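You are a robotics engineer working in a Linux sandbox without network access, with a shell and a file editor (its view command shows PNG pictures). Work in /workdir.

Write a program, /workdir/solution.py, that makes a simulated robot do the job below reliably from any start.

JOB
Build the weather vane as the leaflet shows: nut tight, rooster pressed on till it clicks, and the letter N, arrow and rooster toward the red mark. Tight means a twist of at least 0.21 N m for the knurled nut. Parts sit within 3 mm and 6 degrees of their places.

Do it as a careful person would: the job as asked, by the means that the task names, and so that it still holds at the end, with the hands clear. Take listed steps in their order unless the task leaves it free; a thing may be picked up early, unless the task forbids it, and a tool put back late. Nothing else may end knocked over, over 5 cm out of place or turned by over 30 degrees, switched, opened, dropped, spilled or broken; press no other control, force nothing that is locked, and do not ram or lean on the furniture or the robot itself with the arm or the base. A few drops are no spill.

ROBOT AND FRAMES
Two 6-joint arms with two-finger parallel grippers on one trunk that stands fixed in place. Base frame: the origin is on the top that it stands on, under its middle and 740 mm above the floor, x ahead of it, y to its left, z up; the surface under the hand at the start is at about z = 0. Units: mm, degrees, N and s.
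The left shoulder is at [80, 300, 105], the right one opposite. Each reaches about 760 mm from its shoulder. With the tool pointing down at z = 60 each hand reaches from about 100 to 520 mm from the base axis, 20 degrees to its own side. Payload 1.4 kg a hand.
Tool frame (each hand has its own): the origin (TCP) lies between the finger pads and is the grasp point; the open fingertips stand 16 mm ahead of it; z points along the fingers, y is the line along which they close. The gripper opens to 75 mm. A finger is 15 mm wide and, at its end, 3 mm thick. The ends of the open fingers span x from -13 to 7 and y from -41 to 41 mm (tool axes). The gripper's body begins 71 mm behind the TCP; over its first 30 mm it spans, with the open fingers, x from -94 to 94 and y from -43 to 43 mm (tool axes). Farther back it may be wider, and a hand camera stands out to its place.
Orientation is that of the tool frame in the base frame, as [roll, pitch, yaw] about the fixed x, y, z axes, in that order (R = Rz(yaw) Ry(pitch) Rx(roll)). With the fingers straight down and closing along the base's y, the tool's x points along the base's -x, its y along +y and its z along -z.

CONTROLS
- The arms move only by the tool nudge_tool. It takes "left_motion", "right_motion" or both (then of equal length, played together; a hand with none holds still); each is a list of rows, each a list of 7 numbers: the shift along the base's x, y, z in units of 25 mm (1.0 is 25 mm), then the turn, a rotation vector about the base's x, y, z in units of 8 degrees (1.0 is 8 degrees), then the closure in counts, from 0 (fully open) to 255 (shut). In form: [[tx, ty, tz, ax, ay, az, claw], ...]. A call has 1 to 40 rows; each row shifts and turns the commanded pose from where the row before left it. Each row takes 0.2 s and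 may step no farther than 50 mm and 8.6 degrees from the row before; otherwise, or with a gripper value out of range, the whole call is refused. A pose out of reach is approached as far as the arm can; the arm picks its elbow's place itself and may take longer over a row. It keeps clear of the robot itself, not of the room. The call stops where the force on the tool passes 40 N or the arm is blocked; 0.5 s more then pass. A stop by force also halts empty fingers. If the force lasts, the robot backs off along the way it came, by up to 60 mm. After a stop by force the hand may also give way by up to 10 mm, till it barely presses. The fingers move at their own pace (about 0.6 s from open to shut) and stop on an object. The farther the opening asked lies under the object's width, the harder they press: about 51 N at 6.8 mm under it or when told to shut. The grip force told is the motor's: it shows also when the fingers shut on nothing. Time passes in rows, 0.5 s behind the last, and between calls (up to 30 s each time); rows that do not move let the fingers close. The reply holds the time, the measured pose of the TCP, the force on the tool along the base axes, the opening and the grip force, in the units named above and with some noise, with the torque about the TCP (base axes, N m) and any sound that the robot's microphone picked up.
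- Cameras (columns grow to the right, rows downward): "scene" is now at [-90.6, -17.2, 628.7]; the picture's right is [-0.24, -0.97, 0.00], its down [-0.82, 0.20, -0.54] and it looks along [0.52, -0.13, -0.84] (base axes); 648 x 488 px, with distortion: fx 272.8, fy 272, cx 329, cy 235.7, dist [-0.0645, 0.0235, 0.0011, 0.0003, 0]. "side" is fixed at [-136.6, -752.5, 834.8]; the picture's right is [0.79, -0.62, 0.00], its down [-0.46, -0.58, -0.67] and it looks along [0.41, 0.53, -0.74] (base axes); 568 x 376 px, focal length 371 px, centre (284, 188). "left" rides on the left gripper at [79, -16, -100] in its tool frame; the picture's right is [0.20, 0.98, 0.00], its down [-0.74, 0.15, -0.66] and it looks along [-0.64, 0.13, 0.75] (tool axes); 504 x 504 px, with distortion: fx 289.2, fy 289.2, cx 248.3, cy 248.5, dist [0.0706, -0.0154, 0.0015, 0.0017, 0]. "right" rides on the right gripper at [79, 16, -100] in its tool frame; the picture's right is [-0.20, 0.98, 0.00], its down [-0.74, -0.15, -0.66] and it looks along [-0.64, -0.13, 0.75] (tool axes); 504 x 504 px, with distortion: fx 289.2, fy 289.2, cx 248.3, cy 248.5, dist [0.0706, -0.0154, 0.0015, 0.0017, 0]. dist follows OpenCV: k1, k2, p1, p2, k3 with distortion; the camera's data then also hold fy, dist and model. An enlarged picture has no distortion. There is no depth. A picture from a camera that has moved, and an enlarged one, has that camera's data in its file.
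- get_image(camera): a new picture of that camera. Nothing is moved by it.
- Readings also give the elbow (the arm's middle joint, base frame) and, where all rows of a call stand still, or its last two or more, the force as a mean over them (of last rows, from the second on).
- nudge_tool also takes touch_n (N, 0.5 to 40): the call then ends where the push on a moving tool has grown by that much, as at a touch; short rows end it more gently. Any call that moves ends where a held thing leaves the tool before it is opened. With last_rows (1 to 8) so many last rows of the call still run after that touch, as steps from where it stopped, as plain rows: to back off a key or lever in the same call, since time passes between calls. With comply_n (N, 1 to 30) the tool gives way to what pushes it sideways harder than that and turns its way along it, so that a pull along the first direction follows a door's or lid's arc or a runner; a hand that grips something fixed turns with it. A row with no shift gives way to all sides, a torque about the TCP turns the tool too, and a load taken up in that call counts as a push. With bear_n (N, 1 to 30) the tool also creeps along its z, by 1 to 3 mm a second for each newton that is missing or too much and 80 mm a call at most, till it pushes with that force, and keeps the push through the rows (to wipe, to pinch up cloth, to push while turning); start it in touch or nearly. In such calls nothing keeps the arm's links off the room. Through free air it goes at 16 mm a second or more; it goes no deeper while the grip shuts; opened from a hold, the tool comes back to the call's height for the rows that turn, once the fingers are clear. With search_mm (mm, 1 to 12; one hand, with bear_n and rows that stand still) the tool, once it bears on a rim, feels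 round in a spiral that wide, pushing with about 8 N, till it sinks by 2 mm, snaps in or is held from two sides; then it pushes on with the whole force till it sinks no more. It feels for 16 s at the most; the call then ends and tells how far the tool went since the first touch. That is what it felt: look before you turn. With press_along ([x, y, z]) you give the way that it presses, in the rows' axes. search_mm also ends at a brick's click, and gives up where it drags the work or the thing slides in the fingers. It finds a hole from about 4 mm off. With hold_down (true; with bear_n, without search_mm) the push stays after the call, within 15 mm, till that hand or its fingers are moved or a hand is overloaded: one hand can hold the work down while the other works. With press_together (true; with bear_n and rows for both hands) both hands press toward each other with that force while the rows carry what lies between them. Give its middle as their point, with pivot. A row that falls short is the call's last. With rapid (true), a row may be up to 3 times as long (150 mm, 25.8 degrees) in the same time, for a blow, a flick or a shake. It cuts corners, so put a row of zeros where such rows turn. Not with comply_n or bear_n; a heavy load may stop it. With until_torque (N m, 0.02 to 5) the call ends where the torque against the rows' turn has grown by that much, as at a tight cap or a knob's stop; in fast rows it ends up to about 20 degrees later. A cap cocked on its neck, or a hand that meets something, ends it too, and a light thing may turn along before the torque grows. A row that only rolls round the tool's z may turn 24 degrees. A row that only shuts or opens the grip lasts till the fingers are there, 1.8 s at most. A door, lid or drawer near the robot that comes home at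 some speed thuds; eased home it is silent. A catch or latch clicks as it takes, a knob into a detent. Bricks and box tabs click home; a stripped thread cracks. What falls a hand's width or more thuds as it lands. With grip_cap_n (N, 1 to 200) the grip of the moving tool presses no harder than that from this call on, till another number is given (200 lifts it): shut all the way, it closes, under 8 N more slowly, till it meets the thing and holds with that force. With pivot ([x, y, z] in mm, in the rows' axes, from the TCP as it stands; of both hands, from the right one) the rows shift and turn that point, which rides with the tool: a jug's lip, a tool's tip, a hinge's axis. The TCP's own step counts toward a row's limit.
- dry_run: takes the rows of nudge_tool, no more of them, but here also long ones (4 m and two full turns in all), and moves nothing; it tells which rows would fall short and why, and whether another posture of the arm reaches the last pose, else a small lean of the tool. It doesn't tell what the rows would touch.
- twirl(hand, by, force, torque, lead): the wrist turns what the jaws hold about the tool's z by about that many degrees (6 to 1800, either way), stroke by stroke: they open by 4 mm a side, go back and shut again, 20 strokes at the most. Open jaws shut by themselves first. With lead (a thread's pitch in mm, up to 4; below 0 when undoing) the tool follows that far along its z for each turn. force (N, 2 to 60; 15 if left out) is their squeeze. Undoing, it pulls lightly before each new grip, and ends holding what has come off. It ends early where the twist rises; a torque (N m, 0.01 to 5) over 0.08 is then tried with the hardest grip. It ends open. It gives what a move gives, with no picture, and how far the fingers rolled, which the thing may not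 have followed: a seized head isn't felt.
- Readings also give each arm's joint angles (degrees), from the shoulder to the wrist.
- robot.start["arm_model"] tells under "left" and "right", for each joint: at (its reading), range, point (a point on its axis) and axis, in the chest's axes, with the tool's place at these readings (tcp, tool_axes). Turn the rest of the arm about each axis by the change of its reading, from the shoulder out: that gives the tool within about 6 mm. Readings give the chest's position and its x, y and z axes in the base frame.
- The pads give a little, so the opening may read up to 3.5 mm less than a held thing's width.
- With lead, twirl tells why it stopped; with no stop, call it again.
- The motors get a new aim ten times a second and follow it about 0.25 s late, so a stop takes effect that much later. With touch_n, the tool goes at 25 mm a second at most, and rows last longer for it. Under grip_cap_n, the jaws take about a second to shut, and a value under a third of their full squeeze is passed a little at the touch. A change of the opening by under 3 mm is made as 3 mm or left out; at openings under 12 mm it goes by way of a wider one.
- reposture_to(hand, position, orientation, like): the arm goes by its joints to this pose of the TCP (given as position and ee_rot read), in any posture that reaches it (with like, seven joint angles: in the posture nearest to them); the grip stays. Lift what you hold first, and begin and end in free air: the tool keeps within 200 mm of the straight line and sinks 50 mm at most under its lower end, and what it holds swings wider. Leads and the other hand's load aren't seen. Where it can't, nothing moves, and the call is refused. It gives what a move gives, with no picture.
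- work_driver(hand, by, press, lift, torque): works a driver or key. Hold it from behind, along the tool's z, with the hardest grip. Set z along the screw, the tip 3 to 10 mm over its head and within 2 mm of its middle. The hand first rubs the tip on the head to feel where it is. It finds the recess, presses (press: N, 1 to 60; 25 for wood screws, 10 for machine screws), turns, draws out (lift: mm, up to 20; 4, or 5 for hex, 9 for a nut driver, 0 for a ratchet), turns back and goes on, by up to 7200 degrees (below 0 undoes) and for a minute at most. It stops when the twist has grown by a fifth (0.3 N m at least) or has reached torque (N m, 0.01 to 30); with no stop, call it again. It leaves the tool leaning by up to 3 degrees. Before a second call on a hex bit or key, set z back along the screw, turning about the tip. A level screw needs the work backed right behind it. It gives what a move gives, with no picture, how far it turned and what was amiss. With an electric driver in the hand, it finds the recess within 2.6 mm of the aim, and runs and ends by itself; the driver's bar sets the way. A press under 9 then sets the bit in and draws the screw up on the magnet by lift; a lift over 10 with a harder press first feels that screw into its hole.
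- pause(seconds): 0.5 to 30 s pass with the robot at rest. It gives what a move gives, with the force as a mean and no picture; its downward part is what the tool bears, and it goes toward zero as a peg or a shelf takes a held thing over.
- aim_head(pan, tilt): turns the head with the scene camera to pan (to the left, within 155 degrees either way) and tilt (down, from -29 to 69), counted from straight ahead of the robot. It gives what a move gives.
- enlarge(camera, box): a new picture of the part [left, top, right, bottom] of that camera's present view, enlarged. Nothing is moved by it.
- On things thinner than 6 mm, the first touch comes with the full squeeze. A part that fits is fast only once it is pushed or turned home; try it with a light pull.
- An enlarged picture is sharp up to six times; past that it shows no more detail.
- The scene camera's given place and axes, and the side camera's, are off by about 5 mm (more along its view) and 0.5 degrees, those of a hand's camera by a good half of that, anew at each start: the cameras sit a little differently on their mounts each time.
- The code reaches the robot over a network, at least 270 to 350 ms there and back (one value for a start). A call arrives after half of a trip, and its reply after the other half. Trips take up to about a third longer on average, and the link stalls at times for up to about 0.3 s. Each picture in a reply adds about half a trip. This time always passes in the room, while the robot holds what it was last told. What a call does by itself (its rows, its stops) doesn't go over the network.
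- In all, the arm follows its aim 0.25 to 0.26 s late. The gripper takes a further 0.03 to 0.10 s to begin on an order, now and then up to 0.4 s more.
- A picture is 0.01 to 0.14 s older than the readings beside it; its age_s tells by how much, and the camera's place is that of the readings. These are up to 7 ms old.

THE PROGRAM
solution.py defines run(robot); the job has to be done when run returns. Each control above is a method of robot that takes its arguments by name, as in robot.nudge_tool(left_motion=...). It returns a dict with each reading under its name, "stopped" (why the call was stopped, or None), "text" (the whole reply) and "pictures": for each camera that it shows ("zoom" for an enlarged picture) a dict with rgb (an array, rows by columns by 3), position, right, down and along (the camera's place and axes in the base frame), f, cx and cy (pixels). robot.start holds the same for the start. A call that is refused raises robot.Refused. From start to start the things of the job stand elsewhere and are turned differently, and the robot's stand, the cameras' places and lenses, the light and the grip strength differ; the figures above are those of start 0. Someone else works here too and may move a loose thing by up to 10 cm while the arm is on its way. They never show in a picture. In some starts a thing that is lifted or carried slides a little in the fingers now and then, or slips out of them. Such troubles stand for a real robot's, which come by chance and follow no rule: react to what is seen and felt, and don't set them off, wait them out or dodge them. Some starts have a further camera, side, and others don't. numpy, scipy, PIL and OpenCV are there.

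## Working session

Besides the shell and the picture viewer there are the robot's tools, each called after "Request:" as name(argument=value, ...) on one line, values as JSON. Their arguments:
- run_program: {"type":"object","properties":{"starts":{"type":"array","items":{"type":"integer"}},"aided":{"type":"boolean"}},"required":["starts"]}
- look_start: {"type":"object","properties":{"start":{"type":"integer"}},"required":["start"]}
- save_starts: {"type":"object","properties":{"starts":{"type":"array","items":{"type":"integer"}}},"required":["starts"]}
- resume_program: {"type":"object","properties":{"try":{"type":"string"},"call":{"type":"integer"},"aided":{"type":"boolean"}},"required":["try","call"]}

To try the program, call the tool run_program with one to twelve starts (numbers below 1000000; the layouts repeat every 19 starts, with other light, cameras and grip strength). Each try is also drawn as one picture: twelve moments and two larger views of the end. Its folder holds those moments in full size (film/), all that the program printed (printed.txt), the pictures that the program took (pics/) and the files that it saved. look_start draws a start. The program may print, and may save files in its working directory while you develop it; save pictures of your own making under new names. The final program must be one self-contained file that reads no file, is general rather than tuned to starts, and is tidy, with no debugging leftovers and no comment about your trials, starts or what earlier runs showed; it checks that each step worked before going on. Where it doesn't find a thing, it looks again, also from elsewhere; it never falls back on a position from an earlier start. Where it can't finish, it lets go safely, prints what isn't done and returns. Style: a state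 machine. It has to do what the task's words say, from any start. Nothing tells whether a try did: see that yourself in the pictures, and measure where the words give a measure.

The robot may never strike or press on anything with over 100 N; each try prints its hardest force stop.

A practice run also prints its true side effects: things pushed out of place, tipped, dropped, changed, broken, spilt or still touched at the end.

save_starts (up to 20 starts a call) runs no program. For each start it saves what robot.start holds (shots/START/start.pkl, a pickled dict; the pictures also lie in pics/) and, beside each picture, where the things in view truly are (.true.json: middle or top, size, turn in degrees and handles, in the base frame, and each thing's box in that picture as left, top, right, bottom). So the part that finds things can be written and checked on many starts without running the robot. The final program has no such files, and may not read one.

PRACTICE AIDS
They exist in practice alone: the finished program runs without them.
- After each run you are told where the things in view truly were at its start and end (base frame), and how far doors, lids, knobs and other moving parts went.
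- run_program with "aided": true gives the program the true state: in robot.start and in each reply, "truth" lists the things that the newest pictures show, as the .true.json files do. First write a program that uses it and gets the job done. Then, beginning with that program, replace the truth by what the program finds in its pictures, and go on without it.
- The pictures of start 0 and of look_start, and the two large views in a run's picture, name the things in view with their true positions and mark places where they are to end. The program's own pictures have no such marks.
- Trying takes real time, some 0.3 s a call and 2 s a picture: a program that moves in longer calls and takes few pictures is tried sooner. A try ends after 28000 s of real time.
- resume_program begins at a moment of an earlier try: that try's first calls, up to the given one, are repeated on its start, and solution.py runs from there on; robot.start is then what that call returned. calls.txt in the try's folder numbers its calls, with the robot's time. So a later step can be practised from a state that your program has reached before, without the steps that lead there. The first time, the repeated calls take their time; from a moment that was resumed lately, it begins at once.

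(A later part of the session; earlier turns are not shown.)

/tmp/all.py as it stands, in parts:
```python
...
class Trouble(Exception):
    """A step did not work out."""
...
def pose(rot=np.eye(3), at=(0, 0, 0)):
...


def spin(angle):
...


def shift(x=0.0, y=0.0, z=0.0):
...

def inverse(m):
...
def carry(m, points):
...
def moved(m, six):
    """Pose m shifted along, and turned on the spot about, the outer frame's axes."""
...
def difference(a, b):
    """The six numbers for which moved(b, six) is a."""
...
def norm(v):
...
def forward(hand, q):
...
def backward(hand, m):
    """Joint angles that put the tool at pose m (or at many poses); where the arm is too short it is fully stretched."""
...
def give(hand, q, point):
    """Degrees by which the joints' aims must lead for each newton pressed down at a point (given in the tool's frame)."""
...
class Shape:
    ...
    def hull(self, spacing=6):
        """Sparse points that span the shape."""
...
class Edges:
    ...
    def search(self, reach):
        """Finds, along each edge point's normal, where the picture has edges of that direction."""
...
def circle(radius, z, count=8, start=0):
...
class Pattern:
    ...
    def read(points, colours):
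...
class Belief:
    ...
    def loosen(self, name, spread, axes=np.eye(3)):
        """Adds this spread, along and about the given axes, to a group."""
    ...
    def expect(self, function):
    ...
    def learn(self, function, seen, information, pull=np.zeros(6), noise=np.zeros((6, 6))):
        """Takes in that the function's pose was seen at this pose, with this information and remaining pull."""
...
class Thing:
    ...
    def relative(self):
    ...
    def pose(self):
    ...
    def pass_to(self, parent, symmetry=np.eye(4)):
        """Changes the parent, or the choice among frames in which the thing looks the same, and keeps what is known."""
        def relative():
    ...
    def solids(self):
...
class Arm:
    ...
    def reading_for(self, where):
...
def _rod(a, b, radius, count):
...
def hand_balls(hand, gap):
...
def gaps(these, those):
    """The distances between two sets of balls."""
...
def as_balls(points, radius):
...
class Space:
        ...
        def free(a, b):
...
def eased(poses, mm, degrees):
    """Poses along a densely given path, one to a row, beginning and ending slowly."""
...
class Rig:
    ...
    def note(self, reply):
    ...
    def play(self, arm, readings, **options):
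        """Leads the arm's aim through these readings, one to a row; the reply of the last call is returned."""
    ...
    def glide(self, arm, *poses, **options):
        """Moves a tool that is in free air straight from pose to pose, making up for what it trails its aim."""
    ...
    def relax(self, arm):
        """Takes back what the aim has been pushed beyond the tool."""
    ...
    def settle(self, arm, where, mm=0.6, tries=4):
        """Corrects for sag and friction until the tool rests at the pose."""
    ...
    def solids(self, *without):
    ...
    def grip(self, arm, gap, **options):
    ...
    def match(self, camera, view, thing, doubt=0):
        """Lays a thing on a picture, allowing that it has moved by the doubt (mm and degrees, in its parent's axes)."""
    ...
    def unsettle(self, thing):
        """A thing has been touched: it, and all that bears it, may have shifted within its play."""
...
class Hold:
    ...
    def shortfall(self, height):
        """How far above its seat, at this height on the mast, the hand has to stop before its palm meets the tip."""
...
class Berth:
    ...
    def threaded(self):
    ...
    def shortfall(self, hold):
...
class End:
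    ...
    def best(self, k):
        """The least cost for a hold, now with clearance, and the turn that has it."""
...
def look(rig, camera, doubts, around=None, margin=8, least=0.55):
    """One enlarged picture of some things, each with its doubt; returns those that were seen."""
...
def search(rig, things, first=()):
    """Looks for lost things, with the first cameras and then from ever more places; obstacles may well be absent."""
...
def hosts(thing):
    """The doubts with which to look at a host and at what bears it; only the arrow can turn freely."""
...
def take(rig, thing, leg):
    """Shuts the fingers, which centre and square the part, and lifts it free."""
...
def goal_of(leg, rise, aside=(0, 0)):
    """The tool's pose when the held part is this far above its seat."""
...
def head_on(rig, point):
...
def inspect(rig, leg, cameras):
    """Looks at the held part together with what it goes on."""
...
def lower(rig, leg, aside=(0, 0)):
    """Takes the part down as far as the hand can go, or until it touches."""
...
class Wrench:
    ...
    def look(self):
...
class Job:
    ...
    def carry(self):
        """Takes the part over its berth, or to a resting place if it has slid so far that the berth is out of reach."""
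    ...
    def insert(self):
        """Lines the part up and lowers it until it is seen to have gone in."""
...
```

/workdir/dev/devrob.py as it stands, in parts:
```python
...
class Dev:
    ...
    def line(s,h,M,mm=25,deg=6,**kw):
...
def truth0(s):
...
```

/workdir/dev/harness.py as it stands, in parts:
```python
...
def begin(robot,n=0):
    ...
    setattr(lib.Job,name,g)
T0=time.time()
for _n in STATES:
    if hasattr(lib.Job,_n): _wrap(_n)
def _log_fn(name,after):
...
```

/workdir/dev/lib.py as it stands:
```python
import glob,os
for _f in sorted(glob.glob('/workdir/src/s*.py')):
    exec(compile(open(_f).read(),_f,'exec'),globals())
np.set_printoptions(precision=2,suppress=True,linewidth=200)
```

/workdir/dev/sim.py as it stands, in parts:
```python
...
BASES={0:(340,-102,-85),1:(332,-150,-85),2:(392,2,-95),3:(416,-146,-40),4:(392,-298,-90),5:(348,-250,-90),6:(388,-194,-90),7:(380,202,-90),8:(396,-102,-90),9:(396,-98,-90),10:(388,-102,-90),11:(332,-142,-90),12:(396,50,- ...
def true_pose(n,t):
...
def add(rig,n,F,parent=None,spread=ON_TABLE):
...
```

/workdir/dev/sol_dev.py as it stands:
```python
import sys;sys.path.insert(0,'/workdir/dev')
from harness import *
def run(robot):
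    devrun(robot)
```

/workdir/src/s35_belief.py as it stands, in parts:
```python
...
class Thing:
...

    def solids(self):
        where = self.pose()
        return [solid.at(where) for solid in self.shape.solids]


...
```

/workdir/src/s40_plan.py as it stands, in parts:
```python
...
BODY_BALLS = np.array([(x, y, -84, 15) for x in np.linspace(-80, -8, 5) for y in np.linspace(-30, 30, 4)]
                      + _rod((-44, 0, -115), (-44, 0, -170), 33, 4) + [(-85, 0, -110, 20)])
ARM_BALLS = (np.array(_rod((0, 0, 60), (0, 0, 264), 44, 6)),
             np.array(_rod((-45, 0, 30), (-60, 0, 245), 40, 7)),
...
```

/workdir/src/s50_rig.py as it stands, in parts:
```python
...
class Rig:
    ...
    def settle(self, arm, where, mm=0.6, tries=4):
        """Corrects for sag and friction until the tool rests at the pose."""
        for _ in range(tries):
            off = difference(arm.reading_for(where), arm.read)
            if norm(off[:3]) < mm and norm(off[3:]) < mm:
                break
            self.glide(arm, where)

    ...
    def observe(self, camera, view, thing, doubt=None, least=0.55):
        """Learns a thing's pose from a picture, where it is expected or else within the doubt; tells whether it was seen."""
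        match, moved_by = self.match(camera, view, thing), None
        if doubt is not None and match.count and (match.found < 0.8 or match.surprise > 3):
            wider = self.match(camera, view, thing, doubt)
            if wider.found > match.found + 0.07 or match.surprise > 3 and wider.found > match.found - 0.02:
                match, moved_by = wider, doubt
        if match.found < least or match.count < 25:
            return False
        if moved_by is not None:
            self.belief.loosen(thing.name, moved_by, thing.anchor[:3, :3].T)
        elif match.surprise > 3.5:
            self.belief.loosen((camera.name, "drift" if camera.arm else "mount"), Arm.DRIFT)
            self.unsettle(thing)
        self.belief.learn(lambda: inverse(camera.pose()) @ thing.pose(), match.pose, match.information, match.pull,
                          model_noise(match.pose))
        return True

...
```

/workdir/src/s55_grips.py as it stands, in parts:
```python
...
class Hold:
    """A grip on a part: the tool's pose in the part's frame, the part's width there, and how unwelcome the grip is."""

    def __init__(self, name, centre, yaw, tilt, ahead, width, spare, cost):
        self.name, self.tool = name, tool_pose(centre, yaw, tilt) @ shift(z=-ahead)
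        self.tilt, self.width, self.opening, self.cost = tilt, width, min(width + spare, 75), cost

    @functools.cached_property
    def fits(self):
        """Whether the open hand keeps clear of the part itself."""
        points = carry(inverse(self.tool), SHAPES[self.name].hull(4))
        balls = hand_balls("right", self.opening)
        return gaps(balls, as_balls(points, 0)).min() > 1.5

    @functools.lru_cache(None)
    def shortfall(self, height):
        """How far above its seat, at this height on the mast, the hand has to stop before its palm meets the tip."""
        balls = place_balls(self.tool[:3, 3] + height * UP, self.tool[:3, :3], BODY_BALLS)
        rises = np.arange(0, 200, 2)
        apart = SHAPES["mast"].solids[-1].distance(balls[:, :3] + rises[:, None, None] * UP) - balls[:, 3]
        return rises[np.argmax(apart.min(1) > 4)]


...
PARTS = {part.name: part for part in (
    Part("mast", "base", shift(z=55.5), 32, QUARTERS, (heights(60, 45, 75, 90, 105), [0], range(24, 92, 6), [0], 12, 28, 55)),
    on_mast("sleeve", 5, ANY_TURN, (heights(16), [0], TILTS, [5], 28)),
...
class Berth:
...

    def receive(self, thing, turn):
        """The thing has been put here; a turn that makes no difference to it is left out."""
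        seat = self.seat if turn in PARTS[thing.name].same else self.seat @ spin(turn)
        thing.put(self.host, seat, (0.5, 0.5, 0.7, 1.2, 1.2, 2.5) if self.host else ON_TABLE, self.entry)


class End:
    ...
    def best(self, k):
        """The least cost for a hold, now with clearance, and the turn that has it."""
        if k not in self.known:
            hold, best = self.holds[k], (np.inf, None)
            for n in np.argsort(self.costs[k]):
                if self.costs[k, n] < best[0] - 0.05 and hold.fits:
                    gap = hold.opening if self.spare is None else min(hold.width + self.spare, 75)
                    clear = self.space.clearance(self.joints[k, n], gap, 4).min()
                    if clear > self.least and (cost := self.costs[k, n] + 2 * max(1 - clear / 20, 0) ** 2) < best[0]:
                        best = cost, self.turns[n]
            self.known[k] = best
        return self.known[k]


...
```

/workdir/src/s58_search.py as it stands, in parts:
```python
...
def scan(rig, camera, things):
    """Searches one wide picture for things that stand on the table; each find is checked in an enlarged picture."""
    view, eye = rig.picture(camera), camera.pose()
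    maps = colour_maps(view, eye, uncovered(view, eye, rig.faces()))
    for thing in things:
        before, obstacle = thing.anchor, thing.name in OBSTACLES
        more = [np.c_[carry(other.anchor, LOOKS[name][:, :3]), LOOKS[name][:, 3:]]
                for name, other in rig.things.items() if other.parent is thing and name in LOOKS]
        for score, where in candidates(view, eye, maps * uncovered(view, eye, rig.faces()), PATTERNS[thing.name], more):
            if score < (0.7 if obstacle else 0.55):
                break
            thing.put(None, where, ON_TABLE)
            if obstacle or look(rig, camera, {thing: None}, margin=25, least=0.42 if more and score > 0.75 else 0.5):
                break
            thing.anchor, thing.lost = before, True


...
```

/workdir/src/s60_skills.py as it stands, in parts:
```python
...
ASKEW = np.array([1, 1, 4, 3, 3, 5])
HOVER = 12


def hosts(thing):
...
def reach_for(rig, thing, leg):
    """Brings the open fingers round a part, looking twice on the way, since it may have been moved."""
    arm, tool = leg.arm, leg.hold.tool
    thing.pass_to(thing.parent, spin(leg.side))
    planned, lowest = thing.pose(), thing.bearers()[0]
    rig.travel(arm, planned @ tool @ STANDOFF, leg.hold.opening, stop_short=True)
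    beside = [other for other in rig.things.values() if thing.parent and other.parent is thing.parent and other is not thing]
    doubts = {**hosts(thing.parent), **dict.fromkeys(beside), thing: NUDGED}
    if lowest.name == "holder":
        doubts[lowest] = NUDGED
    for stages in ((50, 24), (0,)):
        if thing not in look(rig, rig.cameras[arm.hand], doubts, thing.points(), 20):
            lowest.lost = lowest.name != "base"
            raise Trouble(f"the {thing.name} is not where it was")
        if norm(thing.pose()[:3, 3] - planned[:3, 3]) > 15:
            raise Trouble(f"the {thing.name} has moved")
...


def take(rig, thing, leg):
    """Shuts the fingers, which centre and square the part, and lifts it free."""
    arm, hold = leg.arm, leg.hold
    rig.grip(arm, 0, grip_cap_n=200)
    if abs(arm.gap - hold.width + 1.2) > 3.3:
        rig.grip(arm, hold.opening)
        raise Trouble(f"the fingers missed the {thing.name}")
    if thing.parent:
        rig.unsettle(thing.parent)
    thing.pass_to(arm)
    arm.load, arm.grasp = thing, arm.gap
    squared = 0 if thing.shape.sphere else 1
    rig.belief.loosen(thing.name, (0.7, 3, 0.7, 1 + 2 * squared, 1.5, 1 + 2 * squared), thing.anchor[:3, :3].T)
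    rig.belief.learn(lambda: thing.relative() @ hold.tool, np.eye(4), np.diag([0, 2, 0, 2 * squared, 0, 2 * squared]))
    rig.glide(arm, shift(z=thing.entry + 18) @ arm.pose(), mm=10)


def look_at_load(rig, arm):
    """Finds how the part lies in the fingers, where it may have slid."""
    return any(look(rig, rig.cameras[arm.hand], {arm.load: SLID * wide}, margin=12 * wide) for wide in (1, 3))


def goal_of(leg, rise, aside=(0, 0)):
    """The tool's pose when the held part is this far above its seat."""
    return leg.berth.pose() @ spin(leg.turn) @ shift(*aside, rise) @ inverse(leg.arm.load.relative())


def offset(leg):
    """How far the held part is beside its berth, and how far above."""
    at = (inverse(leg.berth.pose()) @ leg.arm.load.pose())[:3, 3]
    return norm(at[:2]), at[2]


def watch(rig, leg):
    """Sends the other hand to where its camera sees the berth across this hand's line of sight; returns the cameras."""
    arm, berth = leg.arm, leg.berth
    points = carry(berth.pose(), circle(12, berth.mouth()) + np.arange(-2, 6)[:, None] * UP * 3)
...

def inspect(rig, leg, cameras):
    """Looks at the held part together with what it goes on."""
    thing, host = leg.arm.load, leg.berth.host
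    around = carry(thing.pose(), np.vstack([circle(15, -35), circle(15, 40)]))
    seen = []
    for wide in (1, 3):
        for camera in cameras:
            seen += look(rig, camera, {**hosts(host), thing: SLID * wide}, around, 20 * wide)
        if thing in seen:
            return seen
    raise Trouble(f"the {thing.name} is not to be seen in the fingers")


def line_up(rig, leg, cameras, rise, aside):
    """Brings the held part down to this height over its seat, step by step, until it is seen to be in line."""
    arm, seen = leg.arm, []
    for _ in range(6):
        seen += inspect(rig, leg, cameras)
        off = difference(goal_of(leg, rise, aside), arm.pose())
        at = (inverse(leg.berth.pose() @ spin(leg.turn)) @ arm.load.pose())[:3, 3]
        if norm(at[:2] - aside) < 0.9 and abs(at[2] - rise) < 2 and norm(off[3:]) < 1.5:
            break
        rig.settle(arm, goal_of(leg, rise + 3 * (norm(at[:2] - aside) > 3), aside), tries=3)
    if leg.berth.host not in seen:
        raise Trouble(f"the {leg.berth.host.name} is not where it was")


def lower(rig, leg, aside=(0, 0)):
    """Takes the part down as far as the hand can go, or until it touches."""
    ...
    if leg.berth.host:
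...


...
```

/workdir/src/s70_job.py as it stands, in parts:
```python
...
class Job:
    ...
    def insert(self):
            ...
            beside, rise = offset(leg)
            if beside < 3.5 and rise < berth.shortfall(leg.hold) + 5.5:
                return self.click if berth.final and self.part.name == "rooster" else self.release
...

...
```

View /workdir/v/a.png

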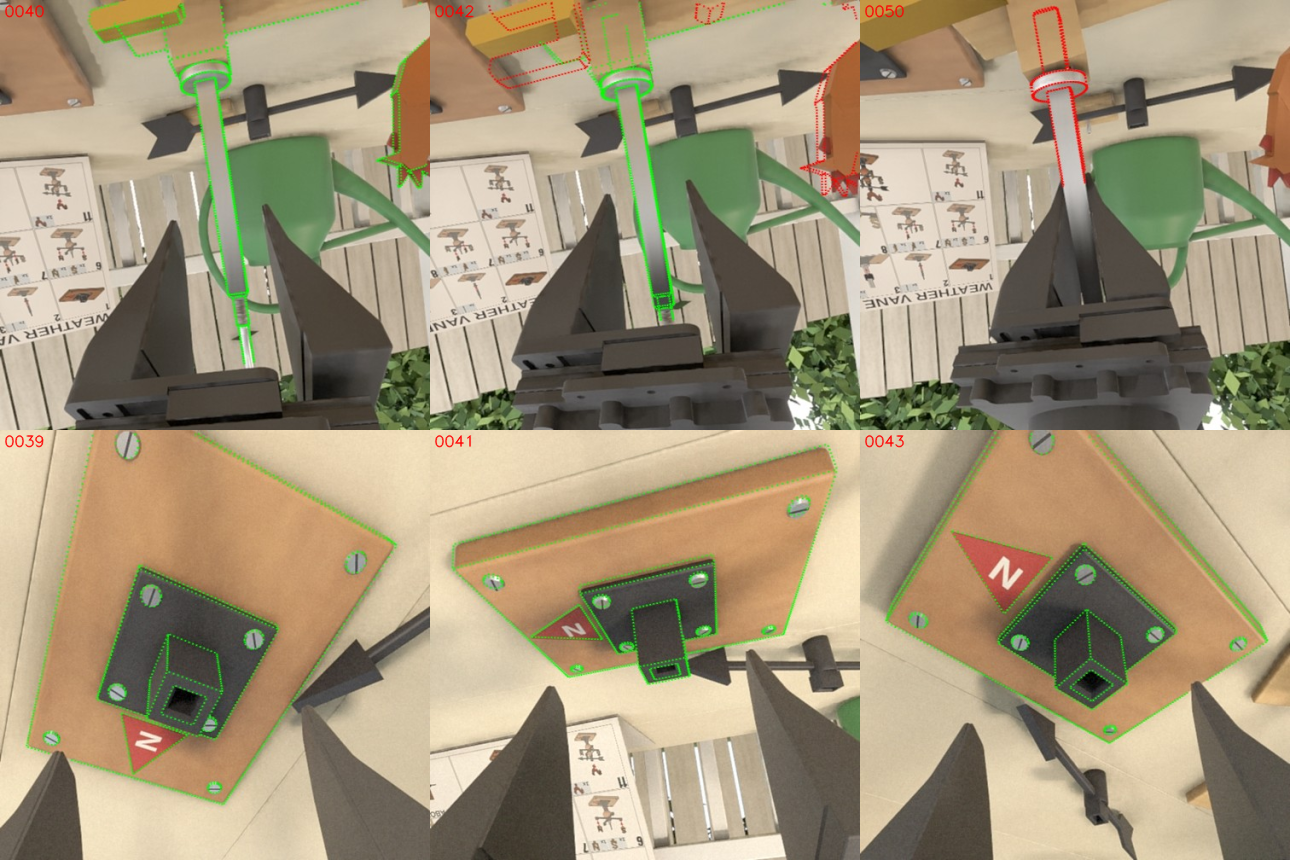

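```bash
cd /workdir && for r in 007_start9 008_start9 009_start9; do echo $r; grep -E '^#' runs/$r/log.txt | grep -m1 -B2 -A9 'gap\(9\|10\)\.[0-9]/5' | cut -c1-170; done; ls runs/021_start4/ck*; ls runs/021_start9/ck* | head -3
```

```text
007_start9
#35 t70.4 r n1 d[-0.7  0.7  0.6 -0.4  0.1  0.1] c119  -> p[374.7, 73.1, 99.8] F[-1.3, -3.2, -0.8] M[0.05, -0.04, 0.01] gap40.0/0 right joints allow a turn about the tool'
#36 t71.5 r n1 d[ 0.2 -0.6  0.  -0.  -0.  -0. ] c119  -> p[374.6, 72.7, 99.6] F[0.0, 0.8, 1.0] M[0.01, -0.04, 0.01] gap40.0/0 right joints allow a turn about the tool's z
#37 t73.0 r n1 d[0. 0. 0. 0. 0. 0.] c255  -> p[374.3, 73.5, 99.6] F[0.63, 0.75, 0.43] M[-0.05, 0.0, -0.01] gap9.2/55 right joints allow a turn about the tool's z of: [90.
#38 t75.4 r n8 d[-0.2 -1.  50.3 -0.  -0.   0. ] c255  -> p[372.7, 69.7, 142.7] F[0.3, -0.3, -2.5] M[0.05, -0.02, -0.01] gap9.2/55 right joints allow a turn about the tool
#40 t82.0 r n25 d[  12.3 -161.2   15.1    5.    -5.3  -13. ] c255  -> p[384.7, -91.1, 160.8] F[1.1, 3.3, -1.0] M[-0.02, 0.0, -0.02] gap9.2/55 right joints allow a turn ab
#43 t84.8 r n3 d[  1.7   0.2 -11.9   0.4   0.6   0.1] c255  -> p[385.6, -91.4, 149.3] F[-0.5, -0.7, -1.0] M[-0.02, 0.0, -0.01] gap9.2/55 right joints allow a turn about t
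#44 t85.9 r n1 d[ 1.5  0.8  0.5 -0.   0.1  0.2] c255  -> p[387.3, -90.5, 148.4] F[-0.8, -0.8, -2.8] M[-0.04, 0.01, -0.01] gap9.2/55 right joints allow a turn about the to
#45 t87.0 r n1 d[-0.2 -0.1  1.4 -0.   0.1  0.2] c255  -> p[388.0, -90.5, 149.9] F[-1.4, 0.0, -2.0] M[0.07, -0.09, -0.01] gap9.2/55 right joints allow a turn about the too
#46 t88.0 r n1 d[-0.9 -0.1 -0.1 -0.1 -0.2 -0.1] c255  -> p[387.3, -90.0, 149.9] F[0.2, 0.2, -3.0] M[0.03, -0.05, -0.02] gap9.2/55 right joints allow a turn about the tool
#48 t89.8 r n1 d[-0.5 -3.2  1.  -0.2 -0.  -0.1] c255  -> p[386.6, -92.3, 151.1] F[1.4, 0.8, -1.2] M[-0.01, 0.02, -0.03] gap9.2/55 right joints allow a turn about the tool
#49 t90.9 r n1 d[ 1.  -0.9  1.  -0.2  0.1  0. ] c255  -> p[387.3, -93.4, 151.7] F[1.3, 1.5, -1.8] M[0.02, -0.04, -0.05] gap9.2/54 right joints allow a turn about the tool
#51 t92.7 r n1 d[ 0.4 -0.7 -0.8 -0.1  0.5  0.3] c255  -> p[388.3, -95.4, 151.2] F[2.2, 2.4, -2.2] M[-0.01, -0.02, -0.01] gap9.2/55 right joints allow a turn about the too
008_start9
009_start9
#37 t72.8 r n1 d[ 0.1 -1.2 -0.2 -0. 0.1 -0.1] c119 -> p[363.1, 70.1, 101.4] F[0.7, 1.2, -0.2] M[0.03, -0.02, -0.02] gap40.0/0 
#38 t73.9 r n1 d[-0.1 1.1 0.2 0.1 0.1 -0. ] c119 -> p[363.3, 71.0, 102.8] F[-0.8, -0.5, -0.8] M[-0.01, -0.03, -0.07] gap40.0/0 
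#39 t75.3 r n1 d[0. 0. 0. 0. 0. 0.] c255 -> p[363.1, 71.1, 102.5] F[-0.46, -0.48, 0.95] M[-0.04, 0.05, 0.02] gap10.5/55 
#40 t77.9 r n8 d[-0.3 -1. 50.1 -0. -0. -0. ] c255 -> p[360.9, 69.0, 146.8] F[-0.5, -0.8, -2.7] M[0.05, -0.01, 0.0] gap10.5/55 
#41 t80.3 r n8 d[ 29.6 -162. 14.9 0.4 -0.9 -11.1] c255 -> p[390.0, -94.1, 160.1] F[2.4, 2.7, -0.4] M[-0.03, 0.01, -0.04] gap10.5/55 
#42 t85.5 l n21 d[ 194.6 -406.9 -92.5 -19.7 -2.5 -143. ] c0 -> p[419.3, 38.1, 146.0] F[-4.4, 2.1, -1.7] M[0.04, 0.01, -0.01] gap75.1/0 
#45 t88.3 r n2 d[-4.8 0.2 -6.8 -0.5 -0.4 1.3] c255 -> p[384.9, -93.5, 153.4] F[1.6, 2.4, -1.1] M[-0.02, 0.02, -0.05] gap10.5/55 
#46 t89.4 r n1 d[ 0.8 -0.3 0.4 -0. -0.1 0.3] c255 -> p[385.8, -93.9, 154.3] F[-0.4, 0.4, -2.9] M[0.01, -0.01, -0.03] gap10.5/55 
#49 t91.8 r n1 d[-1.7 0.2 -1.6 0. -0.4 0.8] c255 -> p[384.9, -93.5, 153.6] F[1.3, 1.6, -1.8] M[0.02, -0.03, -0.02] gap10.5/55 
#52 t94.3 r n1 d[-1.7 0.1 -0.7 -0.1 0.1 -0.1] c255 -> p[383.2, -93.4, 152.9] F[2.4, 2.2, -1.5] M[-0.02, -0.01, 0.03] gap10.5/55 
#53 t95.4 r n1 d[ 0.8 0.3 1. -0.1 0.1 -0.1] c255 -> p[384.0, -92.9, 153.9] F[-0.1, -0.6, -3.1] M[0.02, 0.02, 0.03] gap10.5/55 
#56 t97.9 r n1 d[-1.6 0.1 -1.3 -0.2 0.1 -0.3] c255 -> p[382.6, -92.3, 153.2] F[1.1, -0.1, -0.8] M[0.0, 0.06, 0.1] gap10.5/55 
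runs/021_start4/ck_0056_choose_mast.pkl
runs/021_start4/ck_0068_insert_mast.pkl
runs/021_start4/ck_0098_recover_mast.pkl
runs/021_start4/ck_0105_insert_mast.pkl
runs/021_start4/ck_0135_recover_mast.pkl
runs/021_start4/ck_0142_insert_mast.pkl
runs/021_start4/ck_0205_recover_mast.pkl
runs/021_start4/ck_0212_insert_mast.pkl
runs/021_start4/ck_0222_recover_mast.pkl
runs/021_start4/ck_0224_recover_mast.pkl
runs/021_start4/ck_0226_recover_mast.pkl
runs/021_start4/ck_0228_recover_mast.pkl
runs/021_start4/ck_0230_recover_mast.pkl
runs/021_start4/ck_0232_recover_mast.pkl
runs/021_start4/ck_0234_recover_mast.pkl
runs/021_start4/ck_0236_finish_mast.pkl
runs/021_start9/ck_0037_choose_mast.pkl
runs/021_start9/ck_0054_insert_mast.pkl
runs/021_start9/ck_0084_recover_mast.pkl
```

```bash
cd /workdir && python3 - <<'E'
import re,glob
for r in ['009','010','011','012','015','016','017']:
    L=[l for l in open(glob.glob(f'runs/{r}_start9/log.txt')[0]) if l[0]=='#' or l.startswith('PLAN')]
    for a,b in zip(L,L[1:]):
        if a.startswith('PLAN'): print(r,a.strip()[:60])
        m=re.search(r'd\[(.*?)\] c255.*p\[(.*?)\] F\[(.*?)\].*gap([\d.]+)',b);n=re.search(r'n1 d\[0\. 0\. 0\..*c255.*p\[(.*?)\]',a)
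        if m and n:
            d=[float(x) for x in m[1].split()];p=eval(m[2]);q=eval(n[1])
            if d[2]>10: print('    gap',m[4],'asked %.1f'%d[2],'lag',[round(d[k]-p[k]+q[k],1) for k in range(3)],'F',m[3])
E
```

```text
009 PLAN mast right 62 90 90 0.31614906831905754
    gap 10.5 asked 50.1 lag [1.9, 1.1, 5.8] F -0.5, -0.8, -2.7
010 PLAN mast right 62 90 90 0.31614906831905754
    gap 10.5 asked 50.2 lag [1.6, 0.7, 5.0] F 0.8, -0.4, -1.7
010 PLAN sleeve right 46 120 30 3.546678397436259
    gap 26.7 asked 18.3 lag [-0.7, 0.0, 1.6] F 0.1, -0.1, -1.5
010 PLAN large ball right 46 120 30 2.085256767372228
    gap 54.8 asked 18.2 lag [1.7, -1.6, 2.2] F 0.8, -1.2, -1.6
010 PLAN cross right 38 0 0 0.6348649671833178
    gap 24.3 asked 18.0 lag [1.7, -0.6, 1.3] F 0.3, 0.4, -2.5Traceback (most recent call last):
  File "<stdin>", line 3, in <module>
IndexError: list index out of range
```

```bash
cd /workdir && python3 - <<'E'
import re,glob
for f in sorted(glob.glob('runs/01[1-7]_start9/log.txt')):
    L=[l for l in open(f) if l[0]=='#']
    for a,b in zip(L,L[1:]):
        m=re.search(r'd\[(.*?)\] c255.*p\[(.*?)\] F\[(.*?)\].*gap([\d.]+)',b);n=re.search(r'n1 d\[0\. 0\. 0\..*c255.*p\[(.*?)\]',a)
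        if m and n:
            d=[float(x) for x in m[1].split()];p=eval(m[2]);q=eval(n[1])
            if d[2]>10: print(f[5:8],'gap',m[4],'asked %.1f'%d[2],'lag',[round(d[k]-p[k]+q[k],1) for k in range(3)],'F',m[3])
E
cat > solution.py <<'E'
import sys;sys.path.insert(0,'/workdir/dev')
from harness import *
def run(robot):
    job,name,n=pickle.load(open('/workdir/runs/021_start4/ck_0056_choose_mast.pkl','rb'));rig=job.rig;rig.robot=begin(robot,62)
    rig.note(robot.start);arm=rig.arms['right'];arm.aim=arm.read;arm.claw=119
    def tr():
        r=rig.robot.get_image(camera='scene');T=rig.robot.truth;return [(T[k]['centre'],T[k]['yaw']) for k in('holder','mast') if k in T]
    print(tr())
    for pull in (3,2,4.5):
        rig.grip(arm,0);rig.relax(arm)
        start=arm.read;q=arm.joints
        lead=lambda M,f:forward('right',backward('right',M)-give('right',backward('right',M),np.zeros(3))*f)
        for rise in (0,5,12,22,36):
            r=rig.play(arm,eased([arm.aim,lead(shift(z=rise)@start,pull)],5,2))
            print(pull,rise,difference(arm.read,shift(z=rise)@start),arm.force,arm.torque)
            if rise==22: print(tr());break
        rig.play(arm,eased([arm.aim,lead(shift(z=5)@start,1),start],5,2));print('down',difference(arm.read,start))
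        rig.grip(arm,40)
E
```

```text
012 gap 5.1 asked 30.9 lag [-0.3, 0.2, 0.8] F -0.9, -0.8, -2.8
012 gap 29.2 asked 31.1 lag [0.9, 1.0, 1.3] F 0.5, 0.7, -1.8
012 gap 5.4 asked 30.8 lag [0.8, 0.4, 1.3] F -0.5, 0.0, -1.5
012 gap 5.4 asked 30.9 lag [-0.2, 0.1, 1.6] F -0.5, -0.4, -2.1
012 gap 26.5 asked 31.0 lag [0.9, -0.3, 0.8] F 0.8, 2.6, -0.6
012 gap 37.5 asked 18.0 lag [1.0, -0.3, 2.0] F 0.0, 0.6, -2.1
012 gap 29.2 asked 18.0 lag [0.7, -0.4, 0.8] F -0.6, -0.7, -2.3
015 gap 21.3 asked 17.8 lag [1.8, 1.7, 3.2] F -5.7, -7.5, -3.0
017 gap 7.3 asked 30.0 lag [0.4, 2.4, 2.5] F -0.4, -1.7, -1.5
```

Request:
resume_program(try="021_start4", call=62, aided=true)

```text
start 4: the program ran to its end; ended at 150 s after 28 calls; force stops 0; side effects: vane mast is still touched; picture: runs/022_start4/film.png
truly, at the start (base frame, mm): vane mast middle [311.0, -141.0, 115.0], turned -57.0 degrees; spacer sleeve middle [220.0, -764.0, 13.0], turned 177.0 degrees; large copper ball middle [260.0, -405.0, 25.0], turned 5.0 degrees; compass cross middle [370.0, -603.0, 12.0], turned 11.0 degrees; north letter middle [176.0, -97.0, 41.0], turned -57.0 degrees; east letter middle [241.0, -198.0, 41.0], turned -57.0 degrees; south letter middle [144.0, -47.0, 41.0], turned -57.0 degrees; west letter middle [209.0, -147.0, 41.0], turned -57.0 degrees; small copper ball middle [107.0, -512.0, 16.0], turned -86.0 degrees; vane arrow middle [508.0, -182.0, 23.0], turned -115.0 degrees; knurled nut middle [330.0, -807.0, 7.0], turned -126.0 degrees; copper rooster middle [236.0, -24.0, 70.0], turned -57.0 degrees; arrow stand middle [441.0, -51.0, 16.0], turned -78.0 degrees; letter holder middle [230.0, -98.0, 22.0], turned -57.0 degrees; porch watering can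 middle [740.0, 100.0, 151.0], turned -85.0 degrees; weather vane leaflet middle [718.0, -591.0, 133.0], turned -86.0 degrees
truly, at the end (base frame, mm): vane mast middle [320.0, -139.0, 115.0], turned -57.0 degrees; spacer sleeve middle [220.0, -764.0, 13.0], turned 177.0 degrees; large copper ball middle [260.0, -405.0, 25.0], turned 5.0 degrees; compass cross middle [370.0, -603.0, 12.0], turned 11.0 degrees; north letter middle [181.0, -98.0, 41.0], turned -58.0 degrees; east letter middle [246.0, -200.0, 41.0], turned -58.0 degrees; south letter middle [150.0, -49.0, 41.0], turned -57.0 degrees; west letter middle [214.0, -150.0, 41.0], turned -58.0 degrees; small copper ball middle [107.0, -512.0, 16.0], turned -86.0 degrees; vane arrow middle [508.0, -182.0, 23.0], turned -115.0 degrees; knurled nut middle [330.0, -807.0, 7.0], turned -126.0 degrees; copper rooster middle [242.0, -26.0, 70.0], turned -57.0 degrees; letter holder middle [236.0, -100.0, 22.0], turned -58.0 degrees; arrow stand middle [441.0, -51.0, 16.0], turned -78.0 degrees
[([230.0, -98.0, 22.0], -57.0), ([316.0, -138.0, 116.0], -57.0)]
3 0 [1.3  0.3  0.7  0.12 0.05 0.45] [-0.5  0.8 -1.3] [ 0.06 -0.08  0.05]
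3 5 [ 0.   -0.1  -1.7  -0.21  0.45  0.6 ] [ 0.4 -0.1 -5.6] [ 0.17 -0.27  0.13]
3 12 [-0.2   0.5  -1.7  -0.21  0.45  0.7 ] [ 0.4  0.3 -6.2] [ 0.14 -0.24  0.05]
3 22 [-0.7  -2.2  -3.1  -1.32  0.37  0.68] [-0.9 -0.5 -7.7] [-0.08 -0.4   0.05]
[([230.0, -102.0, 32.0], -58.0), ([316.0, -141.0, 133.0], -58.0)]
down [ 0.7  -2.    0.9  -0.81  0.06  0.36]
2 0 [ 1.    0.6   1.    0.04 -0.09  0.4 ] [ 0.8  0.  -3.3] [ 0.22 -0.26  0.15]
2 5 [-0.2  -0.3  -1.6  -0.27  0.42  0.32] [ 1.2  0.2 -6.2] [ 0.23 -0.32  0.01]
2 12 [-1.3  -1.   -2.2  -0.48  0.55  0.37] [ 1.1 -0.2 -5.9] [ 0.2  -0.35 -0.07]
2 22 [-0.5  -1.7  -3.4  -0.8   0.62  0.37] [-0.6  0.6 -7.2] [ 0.06 -0.39 -0.05]
[([230.0, -102.0, 33.0], -58.0), ([317.0, -142.0, 133.0], -58.0)]
down [ 0.4  -1.    0.9  -0.4  -0.08  0.35]
4.5 0 [ 3.    0.9   2.3   0.11 -0.51  0.45] [-0.1 -0.3 -4.8] [ 0.08 -0.19  0.03]
4.5 5 [ 2.8   2.    1.4   0.11 -0.51  0.65] [ 0.4 -0.5 -6.7] [ 0.14 -0.27  0.12]
4.5 12 [ 4.7   1.7   3.8   0.55 -0.96  0.38] [-1.1 -1.  -3.2] [-0.05  0.06  0.  ]
4.5 22 [ 4.8   2.6   3.6   0.65 -1.02  0.25] [-1.4 -0.9 -3.8] [-0.03  0.01  0.02]
[([237.0, -100.0, 22.0], -57.0), ([323.0, -138.0, 141.0], -58.0)]
down [ 3.    0.7   1.5   0.28 -0.42  0.18]
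```

```bash
cd /workdir/dev && cat > q4.py <<'E'
from harness import *
for f in sys.argv[1:]:
    job,name,n=pickle.load(open(f,'rb'));rig=job.rig;s=int(f.split('start')[1].split('/')[0].split('_')[0]);T=truth0(s)
    for k in ('holder','cross','arrow','sleeve','nut','large ball','small ball'):
        t=rig.things[k];v,c=rig.belief.expect(lambda:inverse(rig.things['base'].pose())@t.pose())
        print(s,k,difference(t.pose(),true_pose(k,T[k])),'sd rel',np.sqrt(np.diag(c)))
    print(rig.things['base'].pose()[:3,3],BASES[s%19],[(h,rig.belief[h,'joints'],rig.belief[h,'flange'][:3],rig.belief[h,'mount'][:3]) for h in HANDS])
E
python3 q4.py ../runs/021_start4/ck_0056_choose_mast.pkl ../runs/021_start9/ck_0037_choose_mast.pkl; cd ..; grep -h '@' runs/021_start4/log.txt | head -22 | cut -c1-130; python3 mont.py v/a.png 2 640 $(grep -h holder runs/021_start4/log.txt | head -1 | awk '{printf "runs/021_start4/ov/%04d.jpg",substr($1,2)}') runs/021_start4/ov/0059.jpg
```

```text
4 holder [ 1.91 -0.15  0.   -0.27  0.01  0.07] sd rel [0.62 0.74 0.61 0.18 0.17 0.23]
4 cross [ 5.96  2.39 -0.02  0.02 -0.01  0.33] sd rel [0.71 0.98 0.69 0.17 0.17 0.24]
4 arrow [ 1.86  2.74 -0.    0.03  0.17  0.39] sd rel [0.48 0.63 0.46 0.18 0.18 0.29]
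4 sleeve [   7.62    1.06   -0.      0.01   -0.01 -177.02] sd rel [1.31 1.44 1.06 0.18 0.18 4.01]
4 nut [  7.39   2.3    0.01  -0.02   0.04 127.77] sd rel [1.34 1.56 1.09 0.19 0.18 3.87]
4 large ball [ 4.46  0.44  0.01  0.08 -0.03  6.06] sd rel [0.53 0.53 0.45 0.18 0.18 1.6 ]
4 small ball [ 6.04 -0.49  0.    0.06 -0.09 86.05] sd rel [1.02 0.86 0.79 0.18 0.18 4.01]
[ 394.14 -298.58    0.  ] (392, -298, -90) [('right', array([ 0.45, -0.24,  0.16, -1.05, -0.02,  2.97]), array([0.33, 0.72, 0.1 ]), array([0.52, 0.02, 0.74])), ('left', array([ 1.59,  1.07,  0.79,  3.67,  0.03, -1.77]), array([-2.15,  2.01,  0.68]), array([ 1.26, -0.52, -0.66]))]
9 holder [ 3.41 -3.36 -0.01 -0.03 -0.11 -0.19] sd rel [0.52 0.79 0.59 0.17 0.17 0.24]
9 cross [ 2.32 -1.4  -0.02  0.02 -0.01 -0.35] sd rel [0.46 0.61 0.49 0.17 0.17 0.23]
9 arrow [ 5.07 -3.94 -0.01 -0.    0.11 -0.45] sd rel [0.57 0.86 0.61 0.18 0.18 0.29]
9 sleeve [ 4.05 -1.86 -0.    0.05  0.01 77.98] sd rel [0.38 0.4  0.38 0.18 0.18 4.01]
9 nut [ 0.52 -1.01  0.01 -0.02  0.02 78.87] sd rel [0.81 1.09 0.81 0.19 0.19 4.01]
9 large ball [ -0.59  -0.27   0.01   0.01  -0.15 160.33] sd rel [1.11 1.47 1.03 0.18 0.18 1.47]
9 small ball [-0.08 -2.54  0.01  0.07 -0.04 67.23] sd rel [0.7  1.05 0.71 0.19 0.19 2.52]
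[ 393.48 -103.01    0.02] (396, -98, -90) [('right', array([-1.38,  0.15,  0.49,  1.53,  0.54,  0.34]), array([-0.51, -1.5 ,  0.58]), array([-1.91,  1.95, -7.8 ])), ('left', array([-0.6 , -0.29, -0.09, -2.81, -0.23,  2.28]), array([ 2.87, -1.57,  0.62]), array([-0.24,  0.39,  4.  ]))]
 @7 base found 0.71 n500 off[ 0.2 -0.7 3.5 0.2 2.4 3.8] sd[11.9 11.1 10.6 0.5 2.2 3.4] cpu0.1
 @8 holder found 0.62 n726 off[-2.6 2.6 -2.9 0. 1.2 0.5] sd[9.3 8. 6.6 0.3 2.1 3.4] cpu0.1
 @9 cross found 0.84 n310 off[ 5.9 1.7 3.6 -0.1 0.3 0.8] sd[9.6 8.2 6.4 0.3 2.1 3.4] cpu0.1
 @10 arrow found 0.71 n799 off[-4.5 0.1 -0.9 -0.4 0.4 0.6] sd[9. 7.6 6.1 0.3 2.1 3.4] cpu0.1
 @11 large ball found 0.84 n312 off[-2.7 -2.4 -0.2 -0. -6. -9.1] sd[8.7 7.4 5.8 0.2 2.1 3.4] cpu0.1
 @12 sleeve found 0.13 n238 off[ 4.7 0.8 -4.2 -0.3 0.3 0.6] sd[8.7 7.6 5.6 0.2 2.1 3.4] cpu0.1
 @13 sleeve found 0.15 n237 off[-5.6 2.6 -1.1 -0.1 2.5 3.8] sd[8.6 7.3 5.5 0.2 2.1 3.4] cpu0.1
 @14 sleeve found 0.08 n237 off[ 2.9 -1.1 3. 0.2 -0.2 -0.4] sd[8.6 7.3 5.5 0.2 2.1 3.4] cpu0.1
 @15 nut found 0.39 n197 off[-10.6 20.3 -10.4 -0.1 -8.6 -13.8] sd[8.8 8.2 6.3 0.2 2.1 3.4] cpu0.1
 @18 sleeve found 0.13 n237 off[-0.3 5. -1.7 -0.1 5. 7.8] sd[8.6 7.4 5.6 0.2 2.1 3.4] cpu0.1
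 @19 sleeve found 0.09 n237 off[-0.5 -2.5 3.2 -0.1 -4.6 -7.2] sd[8.6 7.3 5.6 0.2 2.1 3.4] cpu0.1
 @20 sleeve found 0.23 n233 off[-3.7 4.1 0.1 0.1 -0.3 -1. ] sd[8.8 7.5 5.5 0.2 2.1 3.4] cpu0.1
 @23 sleeve found 0.08 n238 off[-7.1 -2.6 -1.7 -0.2 0.2 0.4] sd[8.9 7.4 5.4 0.2 2.1 3.4] cpu0.1
 @24 sleeve found 0.11 n237 off[ 2.6 1.5 -5.6 -0. 4.5 7.6] sd[8.5 7.3 5.6 0.2 2.1 3.4] cpu0.0
 @25 sleeve found 0.09 n238 off[ 1.7 1. -2.2 -0.4 -1.1 -2.5] sd[8.9 7.4 5.4 0.2 2.1 3.4] cpu0.1
 @26 nut found 0.10 n196 off[-5.9 9.6 -9.5 0.1 2.9 4.8] sd[8.8 7.4 6. 0.2 2.1 3.4] cpu0.1
 @31 small ball found 0.82 n240 off[-3.3 -3.6 1.2 -0. -0.2 0.1] sd[8.7 7.4 5.7 0.2 2.1 3.4] cpu0.1
 @32 sleeve found 0.98 n239 off[ 2.2 -0.2 0.4 0. 0. 0. ] sd[8.9 7.6 6. 0.2 2.1 3.4] cpu0.1
 @33 nut found 0.80 n196 off[-1.6 1. -2.7 0. -0.8 -1.5] sd[8.9 7.5 6. 0.2 2.1 3.4] cpu0.1
 @36 other found 0.89 n240 off[-1.4 -0. -0.8 -0.1 -0.9 -0.7] sd[2.9 2.9 5. 0.5 0.5 0.5] cpu0.1
 @37 base found 0.82 n927 off[ 1.1 -6.2 -5.8 1.1 -2.1 2.3] sd[17.6 18.8 11.5 3. 2.9 2.8] cpu0.1
 @39 base found 0.81 n915 off[-1.5 0.6 0.1 -0.1 -0.1 0.2] sd[3.1 2.6 2.9 0.6 0.5 0.5] cpu0.1
```

```bash
cd /workdir && cat > dev/ed.py <<'E'
import glob
def sub(f,a,b):
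    f=glob.glob('/workdir/src/'+f+'*')[0] if '/' not in f else f
    s=open(f).read();assert s.count(a)==1,(f,a,s.count(a));open(f,'w').write(s.replace(a,b))
def cut(f,a,z,b):
    """replace from a up to (not including) z"""
    f=glob.glob('/workdir/src/'+f+'*')[0] if '/' not in f else f
    s=open(f).read();assert s.count(a)==1,(f,a,s.count(a));i=s.index(a);j=s.index(z,i+1) if z else len(s);open(f,'w').write(s[:i]+b+s[j:])
E
cat > dev/lint.py <<'E'
import ast,builtins,glob
src=''.join(open(f).read() for f in sorted(glob.glob('/workdir/src/s*.py')))
t=ast.parse(src);defined=set(dir(builtins));tops=set()
for n in ast.walk(t):
    if isinstance(n,(ast.FunctionDef,ast.ClassDef)): defined.add(n.name);tops.add(n.name)
    elif isinstance(n,ast.arg): defined.add(n.arg)
    elif isinstance(n,ast.Name) and isinstance(n.ctx,ast.Store): defined.add(n.id);tops|={n.id} if n.id.isupper() else set()
    elif isinstance(n,ast.alias): defined.add((n.asname or n.name).split('.')[0])
    elif isinstance(n,ast.ExceptHandler) and n.name: defined.add(n.name)
used={n.id for n in ast.walk(t) if isinstance(n,ast.Name) and isinstance(n.ctx,ast.Load)}|{n.attr for n in ast.walk(t) if isinstance(n,ast.Attribute)}
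print('undefined',{n.id for n in ast.walk(t) if isinstance(n,ast.Name)}-defined,'unused',{n for n in tops-used if n[:2]!='__'},'lines',src.count('\n'),'long',sum(len(l)>130 for l in src.split('\n')))
E
cd dev && python3 - <<'E'
from ed import *
sub('s40','''                      + _rod((-44, 0, -115), (-44, 0, -170), 33, 4) + [(-85, 0, -110, 20)])''','''                      + _rod((-44, 0, -115), (-44, 0, -170), 33, 4) + [(-85, 0, -110, 20)]
                      + _rod((-89, -36, -76), (-89, 36, -76), 7, 7))''')
cut('s55','''    @functools.cached_property
    def fits''','''    @functools.lru_cache(None)''','''    @functools.cached_property
    def tightness(self):
        """The cost of how near the open hand comes to the part itself; it is infinite where they would touch."""
        points = as_balls(carry(inverse(self.tool), SHAPES[self.name].hull(4)), 0)
        hand, body = (gaps(balls, points).min() for balls in (hand_balls("right", self.opening), BODY_BALLS))
        return max(1 - body / 22, 0) ** 2 if hand > 1.5 and body > 7 else np.inf

''')
sub('s55','''                if self.costs[k, n] < best[0] - 0.05 and hold.fits:''','''                if self.costs[k, n] < best[0] - 0.05 and self.costs[k, n] + hold.tightness < best[0] - 0.05:''')
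sub('s55','''                    if clear > self.least and (cost := self.costs[k, n] + 2 * max(1 - clear / 20, 0) ** 2) < best[0]:
''','''                    cost = self.costs[k, n] + hold.tightness + 2 * max(1 - clear / 20, 0) ** 2
                    if clear > self.least and cost < best[0]:
''')
sub('s55','''    def receive(''','''    def deep_enough(self, hold):
        """The height over the seat from which a part that is let go finds the rest of its way."""
        return self.shortfall(hold) + 8 if self.threaded() else 0.5 * self.entry

    def receive(''')
sub('s55','range(24, 92, 6), [0], 12, 28, 55)','range(24, 92, 4), [0], 12, 28, 62)')
cut('s50','''        for _ in range(tries):
            off = difference(arm.reading_for(where), arm.read)''','''    def solids(''','''        wound = np.zeros(6)
        for _ in range(tries):
            off = difference(arm.reading_for(where), arm.read)
            if norm(off[:3]) < mm and norm(off[3:]) < mm:
                break
            self.glide(arm, where)
            wound += difference(arm.aim, arm.read)
            if norm(wound[:3]) > 10:
                arm.aim = moved(arm.read, wound)
                raise Trouble(f"something is in the way of the {arm.hand} hand")

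''')
sub('s50','if wider.found > match.found + 0.07 or match.surprise > 3 and wider.found > match.found - 0.02:','if wider.found > match.found + (-0.01 if match.surprise > 4 else 0.08):')
sub('s50','(match.found < 0.8 or match.surprise > 3)','(match.found < 0.8 or match.surprise > 4)')
sub('s58','''            if obstacle or look(rig, camera, {thing: None}, margin=25, least=0.42 if more and score > 0.75 else 0.5):
                break
''','''            if obstacle or look(rig, camera, {thing: None}, margin=25, least=0.42 if more and score > 0.75 else 0.5):
                rig.belief.loosen(thing.name, (3, 3, 0.3, 0.1, 0.1, 0.7))
                break
''')
sub('s60','''    if lowest.name == "holder":
        doubts[lowest] = NUDGED
''','')
cut('s60','def take(','def look_at_load','''def take(rig, thing, leg):
    """Shuts the fingers, which centre and square the part, and lifts it free."""
    arm, hold = leg.arm, leg.hold
    rig.grip(arm, 0, grip_cap_n=200)
    if abs(arm.gap - hold.width + 1.2) > 3.3:
        rig.grip(arm, hold.opening)
        raise Trouble(f"the fingers missed the {thing.name}")
    parent, anchor = thing.parent, thing.relative()
    if parent:
        rig.unsettle(parent)
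    thing.pass_to(arm)
    arm.load, arm.grasp = thing, arm.gap
    squared = 0 if thing.shape.sphere else 1
    rig.belief.loosen(thing.name, (0.7, 3, 0.7, 1 + 2 * squared, 1.5, 1 + 2 * squared), thing.anchor[:3, :3].T)
    rig.belief.learn(lambda: thing.relative() @ hold.tool, np.eye(4), np.diag([0, 2, 0, 2 * squared, 0, 2 * squared]))
    if not draw_up(rig, arm, thing.entry + 16, WEIGHTS.get(thing.name, 0.5)):
        arm.load = None
        thing.put(parent, anchor, ON_TABLE / 4, thing.entry)
        rig.grip(arm, hold.opening)
        raise Trouble(f"the {thing.name} is stuck")


def draw_up(rig, arm, height, weight):
    """Lifts the held part straight up; the joints' aims lead for its weight, since a sagging wrist wedges it in its slot."""
    start, point = arm.read, arm.load.relative()[:3, 3]
    joints = backward(arm.hand, np.array([shift(z=rise) @ start for rise in np.r_[0, np.arange(0, height, 3), height]]))
    for pull in (weight, weight + 2.5):
        way = [forward(arm.hand, q - give(arm.hand, q, point) * pull) for q in joints]
        rig.play(arm, way[:2] + eased(way[1:], 8, 3))
        if norm(arm.read[:3, 3] - start[:3, 3] - height * UP) < 7.5 + 2 * (pull - weight):
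            return True
        rig.play(arm, eased([way[-1], way[0], start], 8, 3))
    return False


''')
sub('s60','HOVER = 12\n','HOVER = 12\nWEIGHTS = {"mast": 2.3}  # N\n')
cut('s60','def inspect(','def lower(','''def inspect(rig, leg, cameras):
    """Looks at the held part together with what it goes on."""
    thing, host = leg.arm.load, leg.berth.host
    around = carry(thing.pose(), np.vstack([circle(15, -35), circle(15, 40)]))
    seen = []
    for wide in (1, 3):
        for camera in cameras if wide == 1 else cameras + [head_on(rig, around.mean(0))]:
            seen += look(rig, camera, {**hosts(host), thing: SLID * wide}, around, 20 * wide)
        if thing in seen and host in seen:
            return
    raise Trouble(f"the {host.name if thing in seen else thing.name} is not to be seen")


def line_up(rig, leg, cameras, rise, aside):
    """Brings the held part down to this height over its seat, step by step, until it is seen to be in line."""
    arm = leg.arm
    for _ in range(6):
        inspect(rig, leg, cameras)
        off = difference(goal_of(leg, rise, aside), arm.pose())
        at = (inverse(leg.berth.pose() @ spin(leg.turn)) @ arm.load.pose())[:3, 3]
        if norm(at[:2] - aside) < 0.9 and abs(at[2] - rise) < 2 and norm(off[3:]) < 1.5:
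            break
        rig.settle(arm, goal_of(leg, rise + 3 * (norm(at[:2] - aside) > 3), aside), tries=3)


''')
sub('s70','rise < berth.shortfall(leg.hold) + 5.5','rise < berth.deep_enough(leg.hold)')
sub('/workdir/dev/harness.py','T0=time.time()\n','T0=time.time()\nlib.MOST_SETBACKS=1\n')
E
python3 lint.py; timeout 500 python3 sim.py 4 9 15 12; cp sol_dev.py ../solution.py
```

```text
undefined set() unused set() lines 2289 long 6
4 mas:R64/0.1 sle:R46/1.6 lar:R46/1.6 cro:R34/0.3 S:Re32/1.0 N:Re52/1.4 W:R24/0.9 E:R24/0.9 sma:R34/0.3 nut:R30/0.6 arr:R38/0.2 roo:R48/1.2@285 14.8s
9 mas:R64/0.4 sle:R46/1.6 lar:R46/1.4 cro:R38/0.6 S:L40/0.7 N:Re56/1.5 W:R32/0.2 E:Re40/0.9 sma:R34/0.2 nut:R34/0.7 arr:R42/0.8@225 roo:R48/0.6@315 16.2s
15 mas:L64/0.5 sle:L46/1.8 lar:L46/1.4 cro:R46/0.8 S:Le24/1.7 N:Le44/2.5 W:L44/0.9 E:L36/0.7 sma:R42/0.4 nut:L38/0.9 arr:L42/0.3@330 roo:NONE 17.0s
12 mas:L64/0.5 sle:L46/1.6 lar:L46/1.4 cro:L46/0.5 S:Le20/1.7 N:L32/2.8 W:L36/0.7 E:L32/0.5 sma:R42/0.5 nut:R42/1.1 arr:L42/0.3@345 roo:NONE 17.4s
```

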